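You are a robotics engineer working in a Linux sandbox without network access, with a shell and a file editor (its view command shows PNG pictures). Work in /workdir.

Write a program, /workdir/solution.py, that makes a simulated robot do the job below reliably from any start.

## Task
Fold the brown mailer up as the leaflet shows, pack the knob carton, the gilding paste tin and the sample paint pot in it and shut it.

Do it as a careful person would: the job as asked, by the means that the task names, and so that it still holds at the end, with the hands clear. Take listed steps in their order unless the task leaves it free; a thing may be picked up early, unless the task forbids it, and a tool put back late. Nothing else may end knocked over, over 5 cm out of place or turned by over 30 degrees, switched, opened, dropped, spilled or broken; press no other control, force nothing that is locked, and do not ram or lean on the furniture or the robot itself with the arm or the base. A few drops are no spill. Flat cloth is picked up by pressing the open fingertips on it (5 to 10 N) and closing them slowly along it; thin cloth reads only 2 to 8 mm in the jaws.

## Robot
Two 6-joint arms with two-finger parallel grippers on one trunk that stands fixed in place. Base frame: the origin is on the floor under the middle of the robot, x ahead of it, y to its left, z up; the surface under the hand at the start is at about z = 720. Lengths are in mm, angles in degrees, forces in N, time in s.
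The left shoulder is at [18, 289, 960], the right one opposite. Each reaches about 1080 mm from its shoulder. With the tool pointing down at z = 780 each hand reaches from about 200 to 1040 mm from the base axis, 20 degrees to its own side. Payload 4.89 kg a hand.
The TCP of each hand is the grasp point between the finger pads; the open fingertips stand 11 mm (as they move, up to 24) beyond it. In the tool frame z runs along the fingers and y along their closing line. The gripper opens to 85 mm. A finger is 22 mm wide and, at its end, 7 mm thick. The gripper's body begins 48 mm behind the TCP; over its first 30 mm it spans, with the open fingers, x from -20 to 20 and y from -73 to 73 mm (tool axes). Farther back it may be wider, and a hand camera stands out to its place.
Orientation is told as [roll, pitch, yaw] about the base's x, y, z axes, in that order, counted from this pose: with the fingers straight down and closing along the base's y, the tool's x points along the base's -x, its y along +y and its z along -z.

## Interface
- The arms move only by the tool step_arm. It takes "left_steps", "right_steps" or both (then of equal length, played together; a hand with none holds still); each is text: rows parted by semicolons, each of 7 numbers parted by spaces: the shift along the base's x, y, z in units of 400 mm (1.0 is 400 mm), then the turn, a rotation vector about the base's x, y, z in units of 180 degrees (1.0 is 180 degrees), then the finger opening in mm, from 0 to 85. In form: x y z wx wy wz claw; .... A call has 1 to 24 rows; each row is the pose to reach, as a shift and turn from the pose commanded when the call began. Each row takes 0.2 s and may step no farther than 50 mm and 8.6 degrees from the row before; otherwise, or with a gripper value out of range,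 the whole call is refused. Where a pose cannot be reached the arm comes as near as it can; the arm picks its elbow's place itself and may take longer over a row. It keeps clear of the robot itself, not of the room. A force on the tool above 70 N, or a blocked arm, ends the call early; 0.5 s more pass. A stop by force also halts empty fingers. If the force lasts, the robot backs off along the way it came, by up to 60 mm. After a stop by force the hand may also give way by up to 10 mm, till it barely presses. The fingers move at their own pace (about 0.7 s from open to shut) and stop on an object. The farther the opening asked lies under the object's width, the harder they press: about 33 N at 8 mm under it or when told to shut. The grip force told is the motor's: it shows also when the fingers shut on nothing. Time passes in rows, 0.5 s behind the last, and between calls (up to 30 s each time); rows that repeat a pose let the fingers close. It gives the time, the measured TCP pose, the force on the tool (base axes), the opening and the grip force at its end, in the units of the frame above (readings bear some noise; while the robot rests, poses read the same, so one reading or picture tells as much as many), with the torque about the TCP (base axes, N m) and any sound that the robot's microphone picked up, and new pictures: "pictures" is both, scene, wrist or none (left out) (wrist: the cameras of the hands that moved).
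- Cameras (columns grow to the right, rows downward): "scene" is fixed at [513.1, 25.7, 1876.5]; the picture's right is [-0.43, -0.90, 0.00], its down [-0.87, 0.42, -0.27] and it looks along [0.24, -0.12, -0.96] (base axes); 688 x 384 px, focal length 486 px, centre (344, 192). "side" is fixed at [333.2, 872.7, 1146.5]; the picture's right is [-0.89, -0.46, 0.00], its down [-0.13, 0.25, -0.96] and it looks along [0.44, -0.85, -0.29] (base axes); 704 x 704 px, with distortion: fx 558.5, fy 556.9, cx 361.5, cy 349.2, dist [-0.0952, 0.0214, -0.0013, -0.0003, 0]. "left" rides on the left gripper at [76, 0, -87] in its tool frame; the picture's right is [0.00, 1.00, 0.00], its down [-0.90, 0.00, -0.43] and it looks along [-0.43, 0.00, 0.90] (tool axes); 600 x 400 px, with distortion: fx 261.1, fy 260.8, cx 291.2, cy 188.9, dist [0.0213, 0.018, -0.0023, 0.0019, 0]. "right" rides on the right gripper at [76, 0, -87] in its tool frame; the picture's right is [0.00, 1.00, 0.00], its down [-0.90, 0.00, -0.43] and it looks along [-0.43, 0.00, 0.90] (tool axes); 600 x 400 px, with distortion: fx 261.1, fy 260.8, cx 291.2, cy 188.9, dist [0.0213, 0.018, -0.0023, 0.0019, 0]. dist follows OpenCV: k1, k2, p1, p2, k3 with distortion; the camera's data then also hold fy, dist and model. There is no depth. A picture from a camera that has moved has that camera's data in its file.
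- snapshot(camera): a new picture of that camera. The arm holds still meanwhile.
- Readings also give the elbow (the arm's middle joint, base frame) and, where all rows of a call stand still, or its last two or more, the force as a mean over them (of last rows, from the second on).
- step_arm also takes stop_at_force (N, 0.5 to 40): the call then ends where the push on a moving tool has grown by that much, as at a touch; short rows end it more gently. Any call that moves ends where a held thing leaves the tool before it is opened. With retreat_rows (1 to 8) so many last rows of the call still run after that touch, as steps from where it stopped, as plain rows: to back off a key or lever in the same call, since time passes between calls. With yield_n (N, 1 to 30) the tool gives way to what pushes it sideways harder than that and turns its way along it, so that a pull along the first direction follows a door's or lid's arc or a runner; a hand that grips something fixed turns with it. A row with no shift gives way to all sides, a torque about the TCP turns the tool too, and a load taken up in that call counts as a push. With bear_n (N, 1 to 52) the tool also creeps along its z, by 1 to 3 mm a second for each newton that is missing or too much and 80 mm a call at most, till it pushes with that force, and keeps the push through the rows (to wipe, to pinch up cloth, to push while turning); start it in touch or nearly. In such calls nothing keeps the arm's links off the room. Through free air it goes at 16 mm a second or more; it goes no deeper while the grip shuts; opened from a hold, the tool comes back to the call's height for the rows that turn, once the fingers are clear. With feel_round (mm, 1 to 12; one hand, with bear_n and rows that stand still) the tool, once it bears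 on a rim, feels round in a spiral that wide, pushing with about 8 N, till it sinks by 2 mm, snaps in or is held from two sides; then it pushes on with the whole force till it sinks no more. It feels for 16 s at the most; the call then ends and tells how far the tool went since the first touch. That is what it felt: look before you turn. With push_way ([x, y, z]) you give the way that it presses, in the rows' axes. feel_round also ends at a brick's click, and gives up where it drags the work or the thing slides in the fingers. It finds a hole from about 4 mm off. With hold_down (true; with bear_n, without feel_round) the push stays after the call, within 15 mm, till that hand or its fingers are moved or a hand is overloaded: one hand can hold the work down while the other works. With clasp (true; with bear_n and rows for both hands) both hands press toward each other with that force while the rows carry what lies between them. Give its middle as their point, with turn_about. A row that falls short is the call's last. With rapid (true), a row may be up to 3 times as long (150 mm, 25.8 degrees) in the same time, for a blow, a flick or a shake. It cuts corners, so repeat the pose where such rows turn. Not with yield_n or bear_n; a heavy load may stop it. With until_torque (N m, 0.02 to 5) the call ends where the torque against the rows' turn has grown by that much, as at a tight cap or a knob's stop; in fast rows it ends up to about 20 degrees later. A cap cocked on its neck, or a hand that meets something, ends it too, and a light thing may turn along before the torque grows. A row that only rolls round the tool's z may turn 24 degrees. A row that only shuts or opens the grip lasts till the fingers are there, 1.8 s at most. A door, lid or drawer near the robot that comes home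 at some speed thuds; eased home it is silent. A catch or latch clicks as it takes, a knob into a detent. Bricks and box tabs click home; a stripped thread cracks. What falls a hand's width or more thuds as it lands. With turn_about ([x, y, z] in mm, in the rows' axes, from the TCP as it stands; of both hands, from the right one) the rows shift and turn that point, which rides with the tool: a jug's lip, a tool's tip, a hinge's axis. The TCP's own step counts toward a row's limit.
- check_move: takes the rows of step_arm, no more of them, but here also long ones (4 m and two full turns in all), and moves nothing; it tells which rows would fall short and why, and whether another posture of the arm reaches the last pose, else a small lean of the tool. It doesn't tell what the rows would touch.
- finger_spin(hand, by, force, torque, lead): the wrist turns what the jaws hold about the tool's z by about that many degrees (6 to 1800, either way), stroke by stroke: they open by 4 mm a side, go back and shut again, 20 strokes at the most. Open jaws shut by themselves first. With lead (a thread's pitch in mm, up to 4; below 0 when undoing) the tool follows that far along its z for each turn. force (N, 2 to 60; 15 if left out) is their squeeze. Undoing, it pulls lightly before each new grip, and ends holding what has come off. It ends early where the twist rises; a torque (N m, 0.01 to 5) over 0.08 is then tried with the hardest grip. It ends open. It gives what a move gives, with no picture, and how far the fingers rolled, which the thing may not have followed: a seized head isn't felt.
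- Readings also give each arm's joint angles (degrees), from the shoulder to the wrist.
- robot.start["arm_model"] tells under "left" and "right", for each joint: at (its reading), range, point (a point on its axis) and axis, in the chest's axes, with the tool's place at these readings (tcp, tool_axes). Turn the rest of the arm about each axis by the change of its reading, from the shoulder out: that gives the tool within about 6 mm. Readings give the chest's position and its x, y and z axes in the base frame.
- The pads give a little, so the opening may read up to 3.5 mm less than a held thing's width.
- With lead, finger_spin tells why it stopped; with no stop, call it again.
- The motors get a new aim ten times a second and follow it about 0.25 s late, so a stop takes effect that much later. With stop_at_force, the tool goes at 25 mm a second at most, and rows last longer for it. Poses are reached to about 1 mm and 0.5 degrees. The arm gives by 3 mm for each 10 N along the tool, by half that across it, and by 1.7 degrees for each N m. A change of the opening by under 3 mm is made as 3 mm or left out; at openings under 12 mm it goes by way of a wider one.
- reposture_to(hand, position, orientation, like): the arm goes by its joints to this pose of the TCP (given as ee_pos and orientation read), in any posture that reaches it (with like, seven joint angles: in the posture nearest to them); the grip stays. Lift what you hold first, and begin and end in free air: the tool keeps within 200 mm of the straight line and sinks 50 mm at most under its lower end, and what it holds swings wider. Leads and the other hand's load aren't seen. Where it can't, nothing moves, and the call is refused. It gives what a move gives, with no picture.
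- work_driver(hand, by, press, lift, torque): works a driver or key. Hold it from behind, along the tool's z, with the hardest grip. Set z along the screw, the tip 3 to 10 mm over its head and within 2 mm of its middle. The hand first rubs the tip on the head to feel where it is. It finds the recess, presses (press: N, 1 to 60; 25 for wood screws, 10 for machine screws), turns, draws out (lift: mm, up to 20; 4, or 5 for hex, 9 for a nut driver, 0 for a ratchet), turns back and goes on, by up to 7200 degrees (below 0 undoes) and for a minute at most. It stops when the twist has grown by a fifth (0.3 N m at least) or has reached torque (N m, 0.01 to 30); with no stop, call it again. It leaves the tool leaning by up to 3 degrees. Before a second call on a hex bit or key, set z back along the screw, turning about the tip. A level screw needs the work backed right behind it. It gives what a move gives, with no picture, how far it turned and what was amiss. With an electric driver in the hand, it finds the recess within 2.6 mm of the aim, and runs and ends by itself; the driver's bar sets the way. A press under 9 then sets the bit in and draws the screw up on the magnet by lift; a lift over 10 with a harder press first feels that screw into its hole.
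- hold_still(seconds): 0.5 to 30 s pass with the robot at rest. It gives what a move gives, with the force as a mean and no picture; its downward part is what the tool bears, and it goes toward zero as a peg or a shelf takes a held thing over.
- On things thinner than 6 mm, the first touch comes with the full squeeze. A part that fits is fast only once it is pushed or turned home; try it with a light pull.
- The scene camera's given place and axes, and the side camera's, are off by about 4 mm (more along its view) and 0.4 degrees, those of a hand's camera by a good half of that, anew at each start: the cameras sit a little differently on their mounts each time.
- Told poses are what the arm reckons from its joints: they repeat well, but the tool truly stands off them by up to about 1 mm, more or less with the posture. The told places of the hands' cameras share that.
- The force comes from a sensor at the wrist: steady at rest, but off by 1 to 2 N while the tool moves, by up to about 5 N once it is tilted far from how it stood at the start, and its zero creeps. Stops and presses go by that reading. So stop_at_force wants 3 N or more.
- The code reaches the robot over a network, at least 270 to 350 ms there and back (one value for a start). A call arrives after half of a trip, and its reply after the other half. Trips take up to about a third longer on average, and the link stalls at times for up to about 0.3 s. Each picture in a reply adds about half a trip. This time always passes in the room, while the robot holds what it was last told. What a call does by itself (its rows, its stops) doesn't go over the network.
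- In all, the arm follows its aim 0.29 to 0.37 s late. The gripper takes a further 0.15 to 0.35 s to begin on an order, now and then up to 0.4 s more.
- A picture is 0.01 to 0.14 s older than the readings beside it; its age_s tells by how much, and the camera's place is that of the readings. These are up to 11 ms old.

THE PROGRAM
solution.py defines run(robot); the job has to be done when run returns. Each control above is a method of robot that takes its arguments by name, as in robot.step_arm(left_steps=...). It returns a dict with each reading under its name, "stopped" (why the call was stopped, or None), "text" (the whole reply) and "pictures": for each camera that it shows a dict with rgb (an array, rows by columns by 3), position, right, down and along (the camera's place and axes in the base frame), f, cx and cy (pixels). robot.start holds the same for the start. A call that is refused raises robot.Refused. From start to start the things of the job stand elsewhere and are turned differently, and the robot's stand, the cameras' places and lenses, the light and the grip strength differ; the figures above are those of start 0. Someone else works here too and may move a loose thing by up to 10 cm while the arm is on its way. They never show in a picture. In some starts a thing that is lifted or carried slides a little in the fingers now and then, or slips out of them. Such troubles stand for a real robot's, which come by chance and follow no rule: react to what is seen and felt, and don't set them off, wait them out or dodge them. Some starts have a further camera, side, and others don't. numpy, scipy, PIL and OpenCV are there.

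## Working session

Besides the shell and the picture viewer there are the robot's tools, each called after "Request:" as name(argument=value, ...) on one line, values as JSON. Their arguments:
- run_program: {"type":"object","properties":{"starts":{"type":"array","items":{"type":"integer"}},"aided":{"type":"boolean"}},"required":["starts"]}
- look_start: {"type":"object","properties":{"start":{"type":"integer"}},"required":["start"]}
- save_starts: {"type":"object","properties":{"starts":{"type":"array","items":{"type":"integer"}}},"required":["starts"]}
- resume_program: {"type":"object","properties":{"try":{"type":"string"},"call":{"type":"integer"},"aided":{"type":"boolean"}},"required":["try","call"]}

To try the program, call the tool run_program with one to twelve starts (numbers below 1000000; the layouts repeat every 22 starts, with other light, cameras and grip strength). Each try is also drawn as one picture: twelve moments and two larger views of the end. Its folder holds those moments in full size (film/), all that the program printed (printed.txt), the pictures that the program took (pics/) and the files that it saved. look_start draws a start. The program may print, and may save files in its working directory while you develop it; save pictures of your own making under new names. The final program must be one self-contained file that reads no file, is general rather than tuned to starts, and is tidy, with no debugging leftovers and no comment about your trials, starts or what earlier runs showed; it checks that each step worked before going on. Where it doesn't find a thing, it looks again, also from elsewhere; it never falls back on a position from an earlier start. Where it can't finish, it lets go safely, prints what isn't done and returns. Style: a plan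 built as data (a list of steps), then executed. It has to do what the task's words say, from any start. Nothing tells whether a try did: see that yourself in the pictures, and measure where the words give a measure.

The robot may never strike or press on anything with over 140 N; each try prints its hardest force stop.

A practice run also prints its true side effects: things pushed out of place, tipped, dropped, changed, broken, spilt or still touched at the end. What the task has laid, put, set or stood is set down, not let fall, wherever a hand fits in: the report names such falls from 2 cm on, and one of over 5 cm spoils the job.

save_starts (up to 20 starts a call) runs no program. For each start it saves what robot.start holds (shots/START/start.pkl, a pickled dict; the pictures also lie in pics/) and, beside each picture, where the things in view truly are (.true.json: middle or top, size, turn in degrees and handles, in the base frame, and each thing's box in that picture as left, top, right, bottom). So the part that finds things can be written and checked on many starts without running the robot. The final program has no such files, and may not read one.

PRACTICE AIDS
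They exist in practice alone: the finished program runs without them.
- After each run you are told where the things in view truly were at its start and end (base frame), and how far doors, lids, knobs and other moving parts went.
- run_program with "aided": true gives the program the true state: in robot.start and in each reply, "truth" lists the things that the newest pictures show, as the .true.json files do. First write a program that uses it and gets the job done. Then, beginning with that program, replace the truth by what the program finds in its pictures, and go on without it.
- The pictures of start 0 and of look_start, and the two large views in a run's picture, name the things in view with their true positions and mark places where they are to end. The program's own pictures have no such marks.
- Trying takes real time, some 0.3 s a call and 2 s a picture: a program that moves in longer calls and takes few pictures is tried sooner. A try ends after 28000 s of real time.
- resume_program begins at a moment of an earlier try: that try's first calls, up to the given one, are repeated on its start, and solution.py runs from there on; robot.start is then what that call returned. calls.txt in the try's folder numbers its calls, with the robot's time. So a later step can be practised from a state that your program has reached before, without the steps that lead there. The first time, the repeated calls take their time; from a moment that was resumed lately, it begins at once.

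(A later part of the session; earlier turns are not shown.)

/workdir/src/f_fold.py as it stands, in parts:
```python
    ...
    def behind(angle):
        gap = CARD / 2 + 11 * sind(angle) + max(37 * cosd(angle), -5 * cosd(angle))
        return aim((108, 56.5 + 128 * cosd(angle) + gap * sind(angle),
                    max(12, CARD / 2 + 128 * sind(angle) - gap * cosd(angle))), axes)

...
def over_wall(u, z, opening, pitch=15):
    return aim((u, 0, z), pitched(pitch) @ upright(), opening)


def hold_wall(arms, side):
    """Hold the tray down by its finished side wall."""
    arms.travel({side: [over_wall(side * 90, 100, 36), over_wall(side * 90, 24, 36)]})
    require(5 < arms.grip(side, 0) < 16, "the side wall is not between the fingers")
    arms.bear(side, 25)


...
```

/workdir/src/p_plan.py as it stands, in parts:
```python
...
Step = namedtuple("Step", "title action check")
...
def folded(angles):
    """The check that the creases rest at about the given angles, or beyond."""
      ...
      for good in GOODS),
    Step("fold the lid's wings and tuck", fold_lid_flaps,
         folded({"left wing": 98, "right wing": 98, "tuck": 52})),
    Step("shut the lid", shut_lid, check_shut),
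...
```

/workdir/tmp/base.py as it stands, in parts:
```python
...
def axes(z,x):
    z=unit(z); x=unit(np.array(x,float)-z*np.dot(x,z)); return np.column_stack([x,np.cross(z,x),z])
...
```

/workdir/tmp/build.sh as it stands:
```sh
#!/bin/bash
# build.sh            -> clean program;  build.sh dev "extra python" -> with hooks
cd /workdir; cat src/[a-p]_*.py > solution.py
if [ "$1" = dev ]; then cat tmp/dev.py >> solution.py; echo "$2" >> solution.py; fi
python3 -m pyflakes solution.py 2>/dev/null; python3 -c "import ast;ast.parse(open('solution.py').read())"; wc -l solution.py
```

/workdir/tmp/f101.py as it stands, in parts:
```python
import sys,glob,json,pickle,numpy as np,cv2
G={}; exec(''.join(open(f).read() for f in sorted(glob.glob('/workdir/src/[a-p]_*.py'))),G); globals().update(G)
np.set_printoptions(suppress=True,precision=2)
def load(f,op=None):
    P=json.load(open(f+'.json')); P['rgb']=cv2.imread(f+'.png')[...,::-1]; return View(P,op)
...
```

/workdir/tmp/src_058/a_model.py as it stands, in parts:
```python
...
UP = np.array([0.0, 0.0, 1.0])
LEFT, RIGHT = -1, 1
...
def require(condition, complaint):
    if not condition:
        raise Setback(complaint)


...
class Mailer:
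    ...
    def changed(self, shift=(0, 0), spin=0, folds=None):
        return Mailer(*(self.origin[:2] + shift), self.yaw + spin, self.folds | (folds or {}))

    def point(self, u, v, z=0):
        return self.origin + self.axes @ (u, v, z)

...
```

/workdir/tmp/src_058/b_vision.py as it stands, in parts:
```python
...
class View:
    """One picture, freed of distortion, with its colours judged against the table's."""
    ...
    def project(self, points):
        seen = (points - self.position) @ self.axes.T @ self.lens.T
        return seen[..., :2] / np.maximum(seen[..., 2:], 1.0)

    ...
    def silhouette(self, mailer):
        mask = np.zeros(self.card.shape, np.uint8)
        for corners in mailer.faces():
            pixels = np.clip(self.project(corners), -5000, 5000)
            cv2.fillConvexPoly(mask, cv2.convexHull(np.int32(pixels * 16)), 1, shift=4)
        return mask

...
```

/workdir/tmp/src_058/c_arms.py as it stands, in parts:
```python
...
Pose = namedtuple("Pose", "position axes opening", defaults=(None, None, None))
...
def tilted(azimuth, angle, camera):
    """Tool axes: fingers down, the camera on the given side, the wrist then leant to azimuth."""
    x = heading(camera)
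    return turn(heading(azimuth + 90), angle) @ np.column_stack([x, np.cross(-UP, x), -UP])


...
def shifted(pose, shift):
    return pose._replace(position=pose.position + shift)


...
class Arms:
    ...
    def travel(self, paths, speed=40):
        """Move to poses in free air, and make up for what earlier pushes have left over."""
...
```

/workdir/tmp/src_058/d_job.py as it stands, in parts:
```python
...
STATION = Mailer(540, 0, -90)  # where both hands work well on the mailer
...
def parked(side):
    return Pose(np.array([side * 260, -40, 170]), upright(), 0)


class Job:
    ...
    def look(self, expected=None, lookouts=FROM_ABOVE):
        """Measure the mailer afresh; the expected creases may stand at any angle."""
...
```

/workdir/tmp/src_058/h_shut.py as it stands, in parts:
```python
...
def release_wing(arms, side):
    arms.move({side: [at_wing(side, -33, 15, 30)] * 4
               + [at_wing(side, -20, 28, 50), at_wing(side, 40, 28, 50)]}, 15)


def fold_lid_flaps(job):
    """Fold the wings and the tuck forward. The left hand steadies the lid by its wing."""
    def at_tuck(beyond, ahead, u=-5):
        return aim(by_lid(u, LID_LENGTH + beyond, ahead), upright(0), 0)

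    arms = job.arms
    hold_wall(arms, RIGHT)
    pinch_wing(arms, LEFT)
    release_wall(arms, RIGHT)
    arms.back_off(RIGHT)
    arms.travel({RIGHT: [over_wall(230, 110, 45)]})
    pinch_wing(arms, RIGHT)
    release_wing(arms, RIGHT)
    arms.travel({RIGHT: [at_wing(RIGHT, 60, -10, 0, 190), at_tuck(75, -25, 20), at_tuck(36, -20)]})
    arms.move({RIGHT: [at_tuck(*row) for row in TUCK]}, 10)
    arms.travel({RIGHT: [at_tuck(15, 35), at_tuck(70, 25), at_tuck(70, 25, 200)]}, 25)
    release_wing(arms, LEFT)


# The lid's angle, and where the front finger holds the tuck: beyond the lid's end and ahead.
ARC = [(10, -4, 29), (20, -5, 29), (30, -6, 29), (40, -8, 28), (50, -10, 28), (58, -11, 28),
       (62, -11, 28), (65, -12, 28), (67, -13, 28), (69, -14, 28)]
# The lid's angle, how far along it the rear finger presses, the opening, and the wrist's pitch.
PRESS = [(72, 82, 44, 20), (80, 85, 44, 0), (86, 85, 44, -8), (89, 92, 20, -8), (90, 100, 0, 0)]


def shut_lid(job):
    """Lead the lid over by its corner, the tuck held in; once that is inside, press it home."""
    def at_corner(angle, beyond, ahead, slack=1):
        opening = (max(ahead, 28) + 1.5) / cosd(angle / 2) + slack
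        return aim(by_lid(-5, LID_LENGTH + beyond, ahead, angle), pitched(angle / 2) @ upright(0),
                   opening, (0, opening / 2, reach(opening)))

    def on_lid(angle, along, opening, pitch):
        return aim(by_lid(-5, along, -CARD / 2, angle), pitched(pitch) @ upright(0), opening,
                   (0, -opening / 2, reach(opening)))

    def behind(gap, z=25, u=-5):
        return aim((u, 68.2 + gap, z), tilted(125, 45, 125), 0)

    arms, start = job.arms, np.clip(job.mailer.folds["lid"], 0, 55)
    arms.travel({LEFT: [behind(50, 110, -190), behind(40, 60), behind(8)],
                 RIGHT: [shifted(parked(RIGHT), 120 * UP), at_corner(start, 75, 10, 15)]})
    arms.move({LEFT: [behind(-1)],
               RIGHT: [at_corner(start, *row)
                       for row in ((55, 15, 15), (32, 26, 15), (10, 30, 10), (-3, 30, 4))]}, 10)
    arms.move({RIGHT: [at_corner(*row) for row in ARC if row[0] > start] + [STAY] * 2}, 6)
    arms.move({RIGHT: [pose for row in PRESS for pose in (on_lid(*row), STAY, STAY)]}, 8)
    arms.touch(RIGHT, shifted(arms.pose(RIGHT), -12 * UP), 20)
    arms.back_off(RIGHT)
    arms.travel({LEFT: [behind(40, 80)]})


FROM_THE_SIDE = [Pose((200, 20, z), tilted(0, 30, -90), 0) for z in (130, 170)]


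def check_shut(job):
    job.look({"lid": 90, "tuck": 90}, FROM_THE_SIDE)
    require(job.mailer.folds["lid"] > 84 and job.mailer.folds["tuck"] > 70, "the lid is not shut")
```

View /workdir/tmp/m.png

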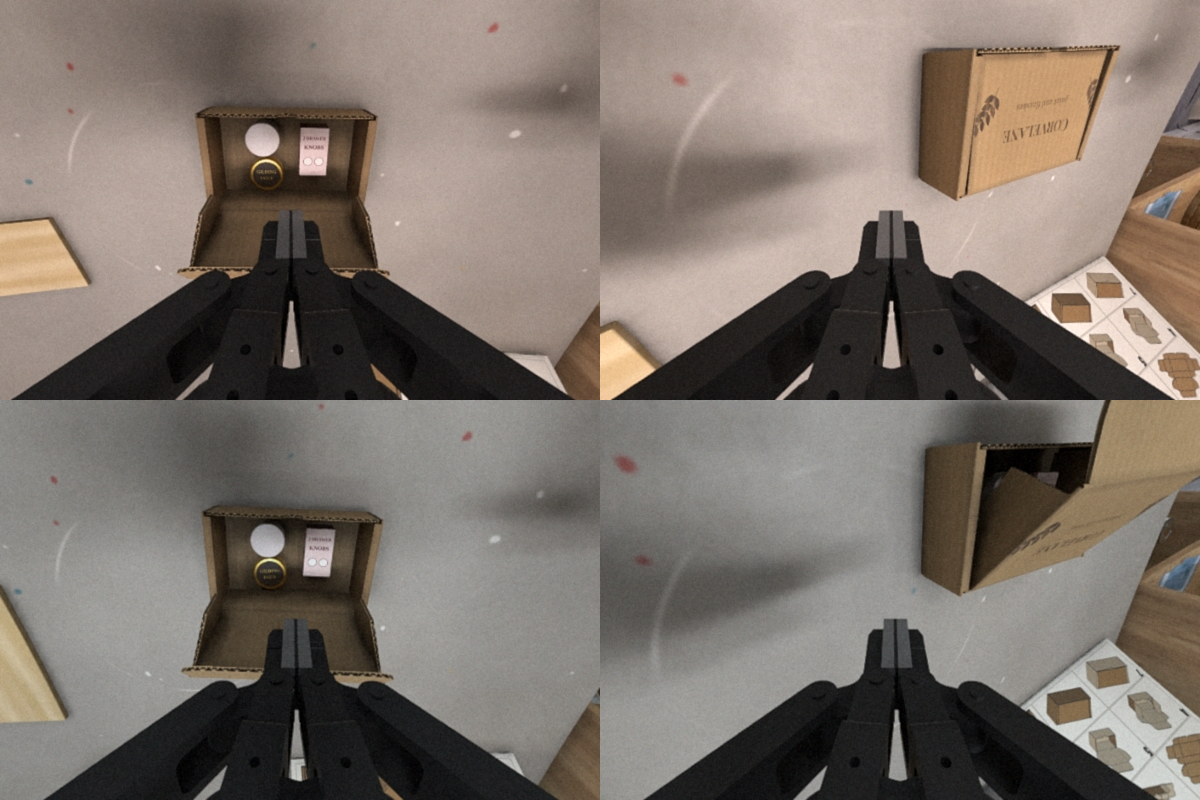

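```bash
cd /workdir && grep -E '^(267|268|282|283) ' runs/058_start116/log.txt | cut -c1-420; cat tmp/dry3.py; sed -n 1,60p tmp/kin.py
```

```text
267 t740/1022 l [-199.1  131.   127.1] F[ 1. -1.  0.] w0.0/24 r [ -5.5  69.5 265.6] F[-0. -0. -0.] w44.4/0  | [0.5 1.4] -0.1 bw=89 l=8 t=54 lfe=90 lbe=90 low=90 lwt=92 liw=88 lw=104 rwt=91 rw=103
268 t742/1023 l [-14.4  88.9  42.2] F[ 2. -1. -0.] w0.0/24 r [ -5.3  69.6 265.7] F[-0. -0. -1.] w44.4/0  | [0.5 1.4] -0.1 bw=89 l=8 t=54 lbe=90 low=90 lwt=92 liw=88 lw=104 rbe=90 riw=88 rw=103
282 t783/1076 l [-162.6  129.5  117.1] F[ 1. -1.  0.] w0.0/24 r [ -4.9 -80.1 195.9] F[ 0. -0.  1.] w47.6/0  | [-0.6 -0.4] 0.2 fw=91 l=52 t=42 lfe=90 lbe=90 low=90 lwt=92 liw=88 lw=103 rwt=91 rw=103
283 t786/1078 l [-22.6 121.7  78.9] F[ 2. -1. -0.] w0.0/24 r [ -4.8 -80.1 196. ] F[ 0. -0.  1.] w47.6/0  left hand out of reach, approached as far as the arm can: row 4 (row 4: the arm would meet the other arm; short by 7.0 mm and 0.0 degrees) | [-0.8 -0.4] 0.3 bw=91 l=52 t=42 lbe=90 low=90 lwt=92 liw=88 lw=103 rbe=90 rwt=91 rw=103
import sys; sys.path.insert(0,'tmp')
from dry2 import *
ab=lambda n:{'tuck':'tf'}.get(n,''.join(w[0] for w in n.replace('wing','lid wing').split()))
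m=M2(0); job=Job(m); S=G['STATION']; job.mailer=job.arms.frame=S.changed(); job.arms.travel({-1:[G['parked'](-1)]}); job.arms.travel({1:[Pose((0,0,300),G['upright'](),0)]})
def look(job,expected=None,lookouts=G['FROM_ABOVE']):
    job.mailer=job.mailer.changed(folds=expected or {}); job.park(); job.arms.travel({1:[lookouts[0]]}); job.arms.travel({1:[G['parked'](1)]})
Job.look=look
class V:
    card=None
    def project(s,p): return p
    def sample(s,*a): return [1]
Job.view_from=lambda job,pose:(job.arms.travel({1:[pose]}),V())[1]
TR=truth(int(sys.argv[2]) if len(sys.argv)>2 else 0)
def top(view,top,floor,*a):
    t=TR[[g.name for g in G['GOODS'] if g.top==top][0]]; return G['Sighting'](1,np.array([*t['centre'][:2],729.]),t['yaw']+90)
G['find_top']=top
class B: inv=staticmethod(lambda p:S.local(p))
tr=G['Arms'].travel
def travel(arms,paths,*a,**k):
    n0=len(m.log); tr(arms,paths,*a,**k); worst={}
    A={ab(n):v for n,v in job.mailer.folds.items()}
    for n,l in m.log[n0:]:
        for side in paths:
            (p,R),g,q=l[G['HAND'][side]]; Sp,H=panel.spheres(B,p,R,g)
            for k_,(d,i) in panel.dist(Sp,A).items():
                if d<4 and d<worst.get((side,k_),(99,))[0]: worst[side,k_]=(round(d),tuple(S.local(p).round()),tuple(H[i,:3].round()))
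    if worst: print('   travel',m.n,{k:(v[0],[int(x) for x in v[1]],[int(x) for x in v[2]]) for k,v in worst.items()})
G['Arms'].travel=travel
for i,step in enumerate(G['PLAN'][1:],1):
    if i<int(sys.argv[1]):
        if step.check.__class__.__name__=='function': job.mailer=job.mailer.changed(folds=step.check.__closure__[0].cell_contents)
        continue
    print(step.title,'t=%.0f n=%d'%(m.t,m.n)); step.action(job); step.check(job)
print(m.t,m.n)
import numpy as np, pickle
from scipy.spatial.transform import Rotation as Rot
R0=np.diag([-1.,1,-1])
def rv2m(v):
    t=np.linalg.norm(v)
    if t<1e-12: return np.eye(3)
    k=v/t; K=np.array([[0,-k[2],k[1]],[k[2],0,-k[0]],[-k[1],k[0],0]])
    return np.eye(3)+np.sin(t)*K+(1-np.cos(t))*K@K
J=[0,1,3,4,5,6]
class Kin:
    def __init__(s,m,chest=(0,0,960)):
        s.at=np.array(m['at'])[J]; s.rng=np.array(m['range'])[J]; s.pt=np.array(m['point'])[J]+chest
        s.ax=np.array(m['axis'])[J]; s.ax/=np.linalg.norm(s.ax,axis=1)[:,None]
        s.tcp=np.array(m['tcp'])+chest; s.Rt=Rot.from_matrix(np.array(m['tool_axes']).T).as_matrix(); s.q=s.at.copy()
    def fk(s,q):
        R=np.eye(3); t=np.zeros(3); P=[]; A=[]
        for i in range(6):
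            p=R@s.pt[i]+t; a=R@s.ax[i]; P.append(p); A.append(a)
            Q=rv2m(a*np.radians(q[i]-s.at[i])); R=Q@R; t=Q@(t-p)+p
        return R@s.tcp+t,R@s.Rt,np.array(P),np.array(A)
    def ik(s,p,R,q=None):
        q=(s.q if q is None else q).copy()
        for it in range(40):
            p0,Q,P,A=s.fk(q)
            e=np.r_[p-p0,200*Rot.from_matrix(R@Q.T).as_rotvec()]
            if np.linalg.norm(e)<0.05: break
            Jm=np.vstack([np.cross(A,p0-P).T,200*A.T])
            d=np.degrees(np.linalg.solve(Jm.T@Jm+25*np.eye(6),Jm.T@e))
            d*=min(1,15/np.abs(d).max())
            q=np.clip(q+d,s.rng[:,0]+3,s.rng[:,1]-3)
        return q,np.linalg.norm(e)
def hand_pts(g):
    """sample spheres (x,y,z,r) of the gripper in the tool frame"""
    h=g/2; ly=h-5.5; lz=np.sqrt(57.5**2-ly**2); zj=60.9+lz-138.4; tip=zj+45
    S=[]
    for sg in(-1,1):
        for z in np.linspace(tip-3.5,tip-34,7):
            for x in(-7.5,0,7.5): S.append((x,sg*(h+3.5),z,3.5))
        for z in np.linspace(tip-11,tip-34,5):
            for x in(-5,5): S.append((x,sg*(h+8.5),z,4.5))
        a=np.array([h+7.6,zj]); b=np.array([h+25.6,zj-6.5]); c=np.array([55.5+(62-55.5)*min(1,g/45),-64-24*g/85]); d=np.array([13.2,-77.5])
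        for t in np.linspace(0,1,4):
            for x in(-8,8): S.append((x,sg*(a+(b-a)*t)[0],(a+(b-a)*t)[1],6.5))
        for t in np.linspace(0,1,7):
            for x in(-8,8): S.append((x,sg*(b+(c-b)*t)[0],(b+(c-b)*t)[1],7))
            for x in(-13,13): S.append((x,sg*(a+(d-a)*t)[0],(a+(d-a)*t)[1],6.5))
        for z in(-78,-95,-112):
            for x in(-18,18): S.append((x,sg*24,z,18))
    S+=[(0,0,-135,40),(0,0,-160,40),(0,0,-190,40),(84,0,-104,22),(55,0,-120,12),(-55,0,-110,20)]
    return np.array(S)
def body(k,q,g):
    p,R,P,A=k.fk(q); H=hand_pts(g)
    S=[np.c_[p+H[:,:3]@R.T,H[:,3]]]
    z=R[:,2]; w3=P[5]-z*100; w2=P[4]; w1=P[3]
    n2=(w3-w2)/np.linalg.norm(w3-w2); n1=(w2-w1)/np.linalg.norm(w2-w1)
    for a,b,r in((w3+z*50,w3-z*25,42),(w3,w2-n2*25,42),(w2,w1-n1*25,42),(w1,P[2],42),(P[2],P[1],58)):
        n=int(np.linalg.norm(b-a)/25)+2
        S.append(np.c_[a+(b-a)*np.linspace(0,1,n)[:,None],np.full(n,r)])
    return np.vstack(S)
class Mock:
```

```bash
cd /workdir && python3 - <<'E'
import re
def sub(f,a,b):
    s=open(f).read(); assert s.count(a)==1,(f,a,s.count(a)); open(f,'w').write(s.replace(a,b))
sub('src/f_fold.py','''def hold_wall(arms, side):
    """Hold the tray down by its finished side wall."""
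    arms.travel({side: [over_wall(side * 90, 100, 36), over_wall(side * 90, 24, 36)]})
''','''def hold_wall(arms, side, pitch=15):
    """Hold the tray down by its finished side wall."""
    arms.travel({side: [over_wall(side * 90, z, 36, pitch) for z in (100, 24)]})
''')
sub('src/h_shut.py','''    hold_wall(arms, RIGHT)
    pinch_wing''','''    hold_wall(arms, RIGHT, 32)
    pinch_wing''')
sub('src/h_shut.py','''    release_wing(arms, LEFT)

''','''    release_wing(arms, LEFT)


FROM_THE_SIDE = [Pose((180, 70, 330), tilted(0, 22, -90), 0), Pose((220, 30, 320), tilted(0, 28, -90), 0)]


def check_lid_flaps(job):
    """The wings show from above; lid and tuck, which stand edge on there, from the side."""
    wings = {"left wing": 100, "right wing": 100}
    job.look(wings | {"tuck": 50})
    job.look({"lid": 0, "tuck": 50}, FROM_THE_SIDE)
    require(min(map(job.mailer.folds.get, wings)) > 85, "a wing is not turned in")
    require(job.mailer.folds["tuck"] > 35, "the tuck is not folded")

''')
sub('src/h_shut.py','''    arms.travel({LEFT: [behind(50, 110, -190), behind(40, 60), behind(8)],
                 RIGHT: [shifted(parked(RIGHT), 120 * UP), at_corner(start, 75, 10, 15)]})
''','''    arms.travel({LEFT: [behind(50, 110, -190), behind(40, 60), behind(8)],
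                 RIGHT: [shifted(parked(RIGHT), 120 * UP)]})
    arms.travel({RIGHT: [at_corner(start, 75, 10, 15)]})
''')
sub('src/h_shut.py','''FROM_THE_SIDE = [Pose((200, 20, z), tilted(0, 30, -90), 0) for z in (130, 170)]


def check_shut''','''def check_shut''')
sub('src/p_plan.py','''    Step("fold the lid's wings and tuck", fold_lid_flaps,
         folded({"left wing": 98, "right wing": 98, "tuck": 52})),''','''    Step("fold the lid's wings and tuck", fold_lid_flaps, check_lid_flaps),''')
E
cat > tmp/fr.py <<'E'
import sys,glob,json,numpy as np,cv2
G={}; exec(''.join(open(f).read() for f in sorted(glob.glob('/workdir/src/[a-p]_*.py'))),G); globals().update(G)
P=json.load(open('runs/058_start116/pics/330_right.json')); P['rgb']=cv2.imread('runs/058_start116/pics/330_right.png')[...,::-1]
v=View(P,0); out=[]
F={n:90 for n in STATION.folds}; F.update({'left wing':103,'right wing':103})
for L in FROM_THE_SIDE:
    row=[]
    for lid,tuck in((0,51),(52,42),(90,90)):
        R=STATION.axes@L.axes; p=STATION.point(*L.position)
        v.position=p+R@(76,0,-87); v.axes=np.array([R@(0,1,0),R@(-.9,0,-.43),R@(-.43,0,.9)])
        m=STATION.changed(folds=F|{'lid':lid,'tuck':tuck}); im=np.dstack([v.silhouette(m)*200,v.clear*90,v.clear*90]).astype(np.uint8)
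        for y in(420,500):
            q=v.project(np.array([[x,y,720.] for x in range(300,1000,20)]))
            for a in q: cv2.circle(im,tuple(int(c) for c in a),2,(0,0,255),-1)
        row.append(cv2.resize(im,None,fx=.6,fy=.6))
    out.append(np.hstack(row))
cv2.imwrite('tmp/m.png',np.vstack(out))
E
python3 tmp/fr.py
```

```text
(no output)
```

View /workdir/tmp/m.png

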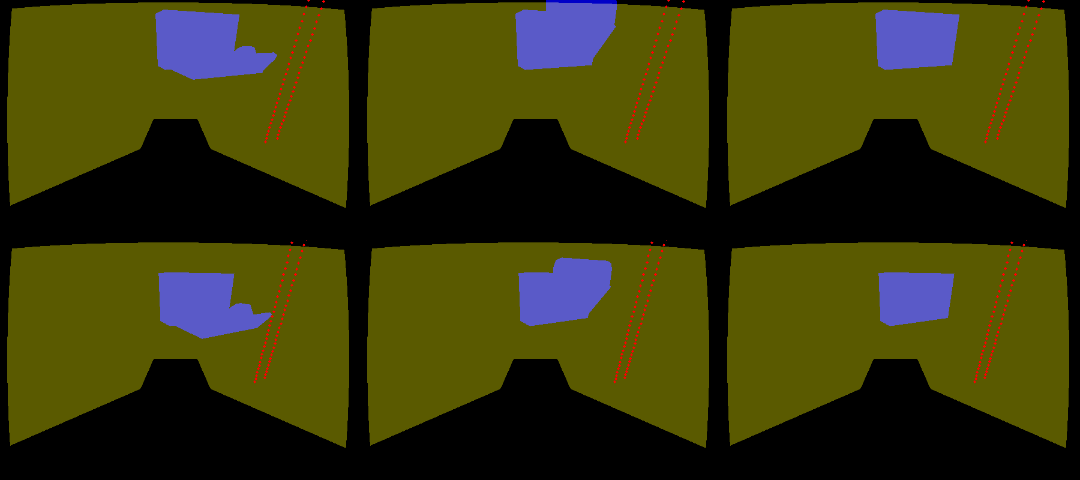

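```bash
cd /workdir && python3 - <<'E'
def sub(f,a,b):
    s=open(f).read(); assert s.count(a)==1,(f,a,s.count(a)); open(f,'w').write(s.replace(a,b))
sub('src/h_shut.py','''FROM_THE_SIDE = [Pose((180, 70, 330), tilted(0, 22, -90), 0), Pose((220, 30, 320), tilted(0, 28, -90), 0)]''','''FROM_THE_SIDE = [Pose((190, 25, 320), tilted(0, 24, -90), 0),
                 Pose((220, -10, 300), tilted(0, 30, -90), 0)]''')
E
python3 tmp/dry3.py 8 | grep -v "low': 71" | cut -c1-220 | tail -30; tmp/build.sh dev "TRIES=2"
```

```text
roll the left wall in t=5 n=2
!!! call 9 {'gap': 18}
   travel 20 {(-1, 'low'): (1, [-90, 4, 50], [8, 24, 20]), (-1, 'liw'): (3, [-90, 4, 50], [8, 46, -28])}
roll the right wall in t=71 n=27
   travel 42 {(1, 'row'): (0, [90, 4, 50], [8, -24, 20]), (1, 'riw'): (3, [90, 4, 50], [8, -46, -28])}
pack the knob carton t=123 n=49
pack the gilding paste tin t=158 n=63
pack the sample paint pot t=193 n=77
fold the lid's wings and tuck t=226 n=91
   travel 105 {(1, 'rlw'): (-2, [144, 58, 161], [8, 4, 21])}
shut the lid t=289 n=114
332.0 128
1388 solution.py
```

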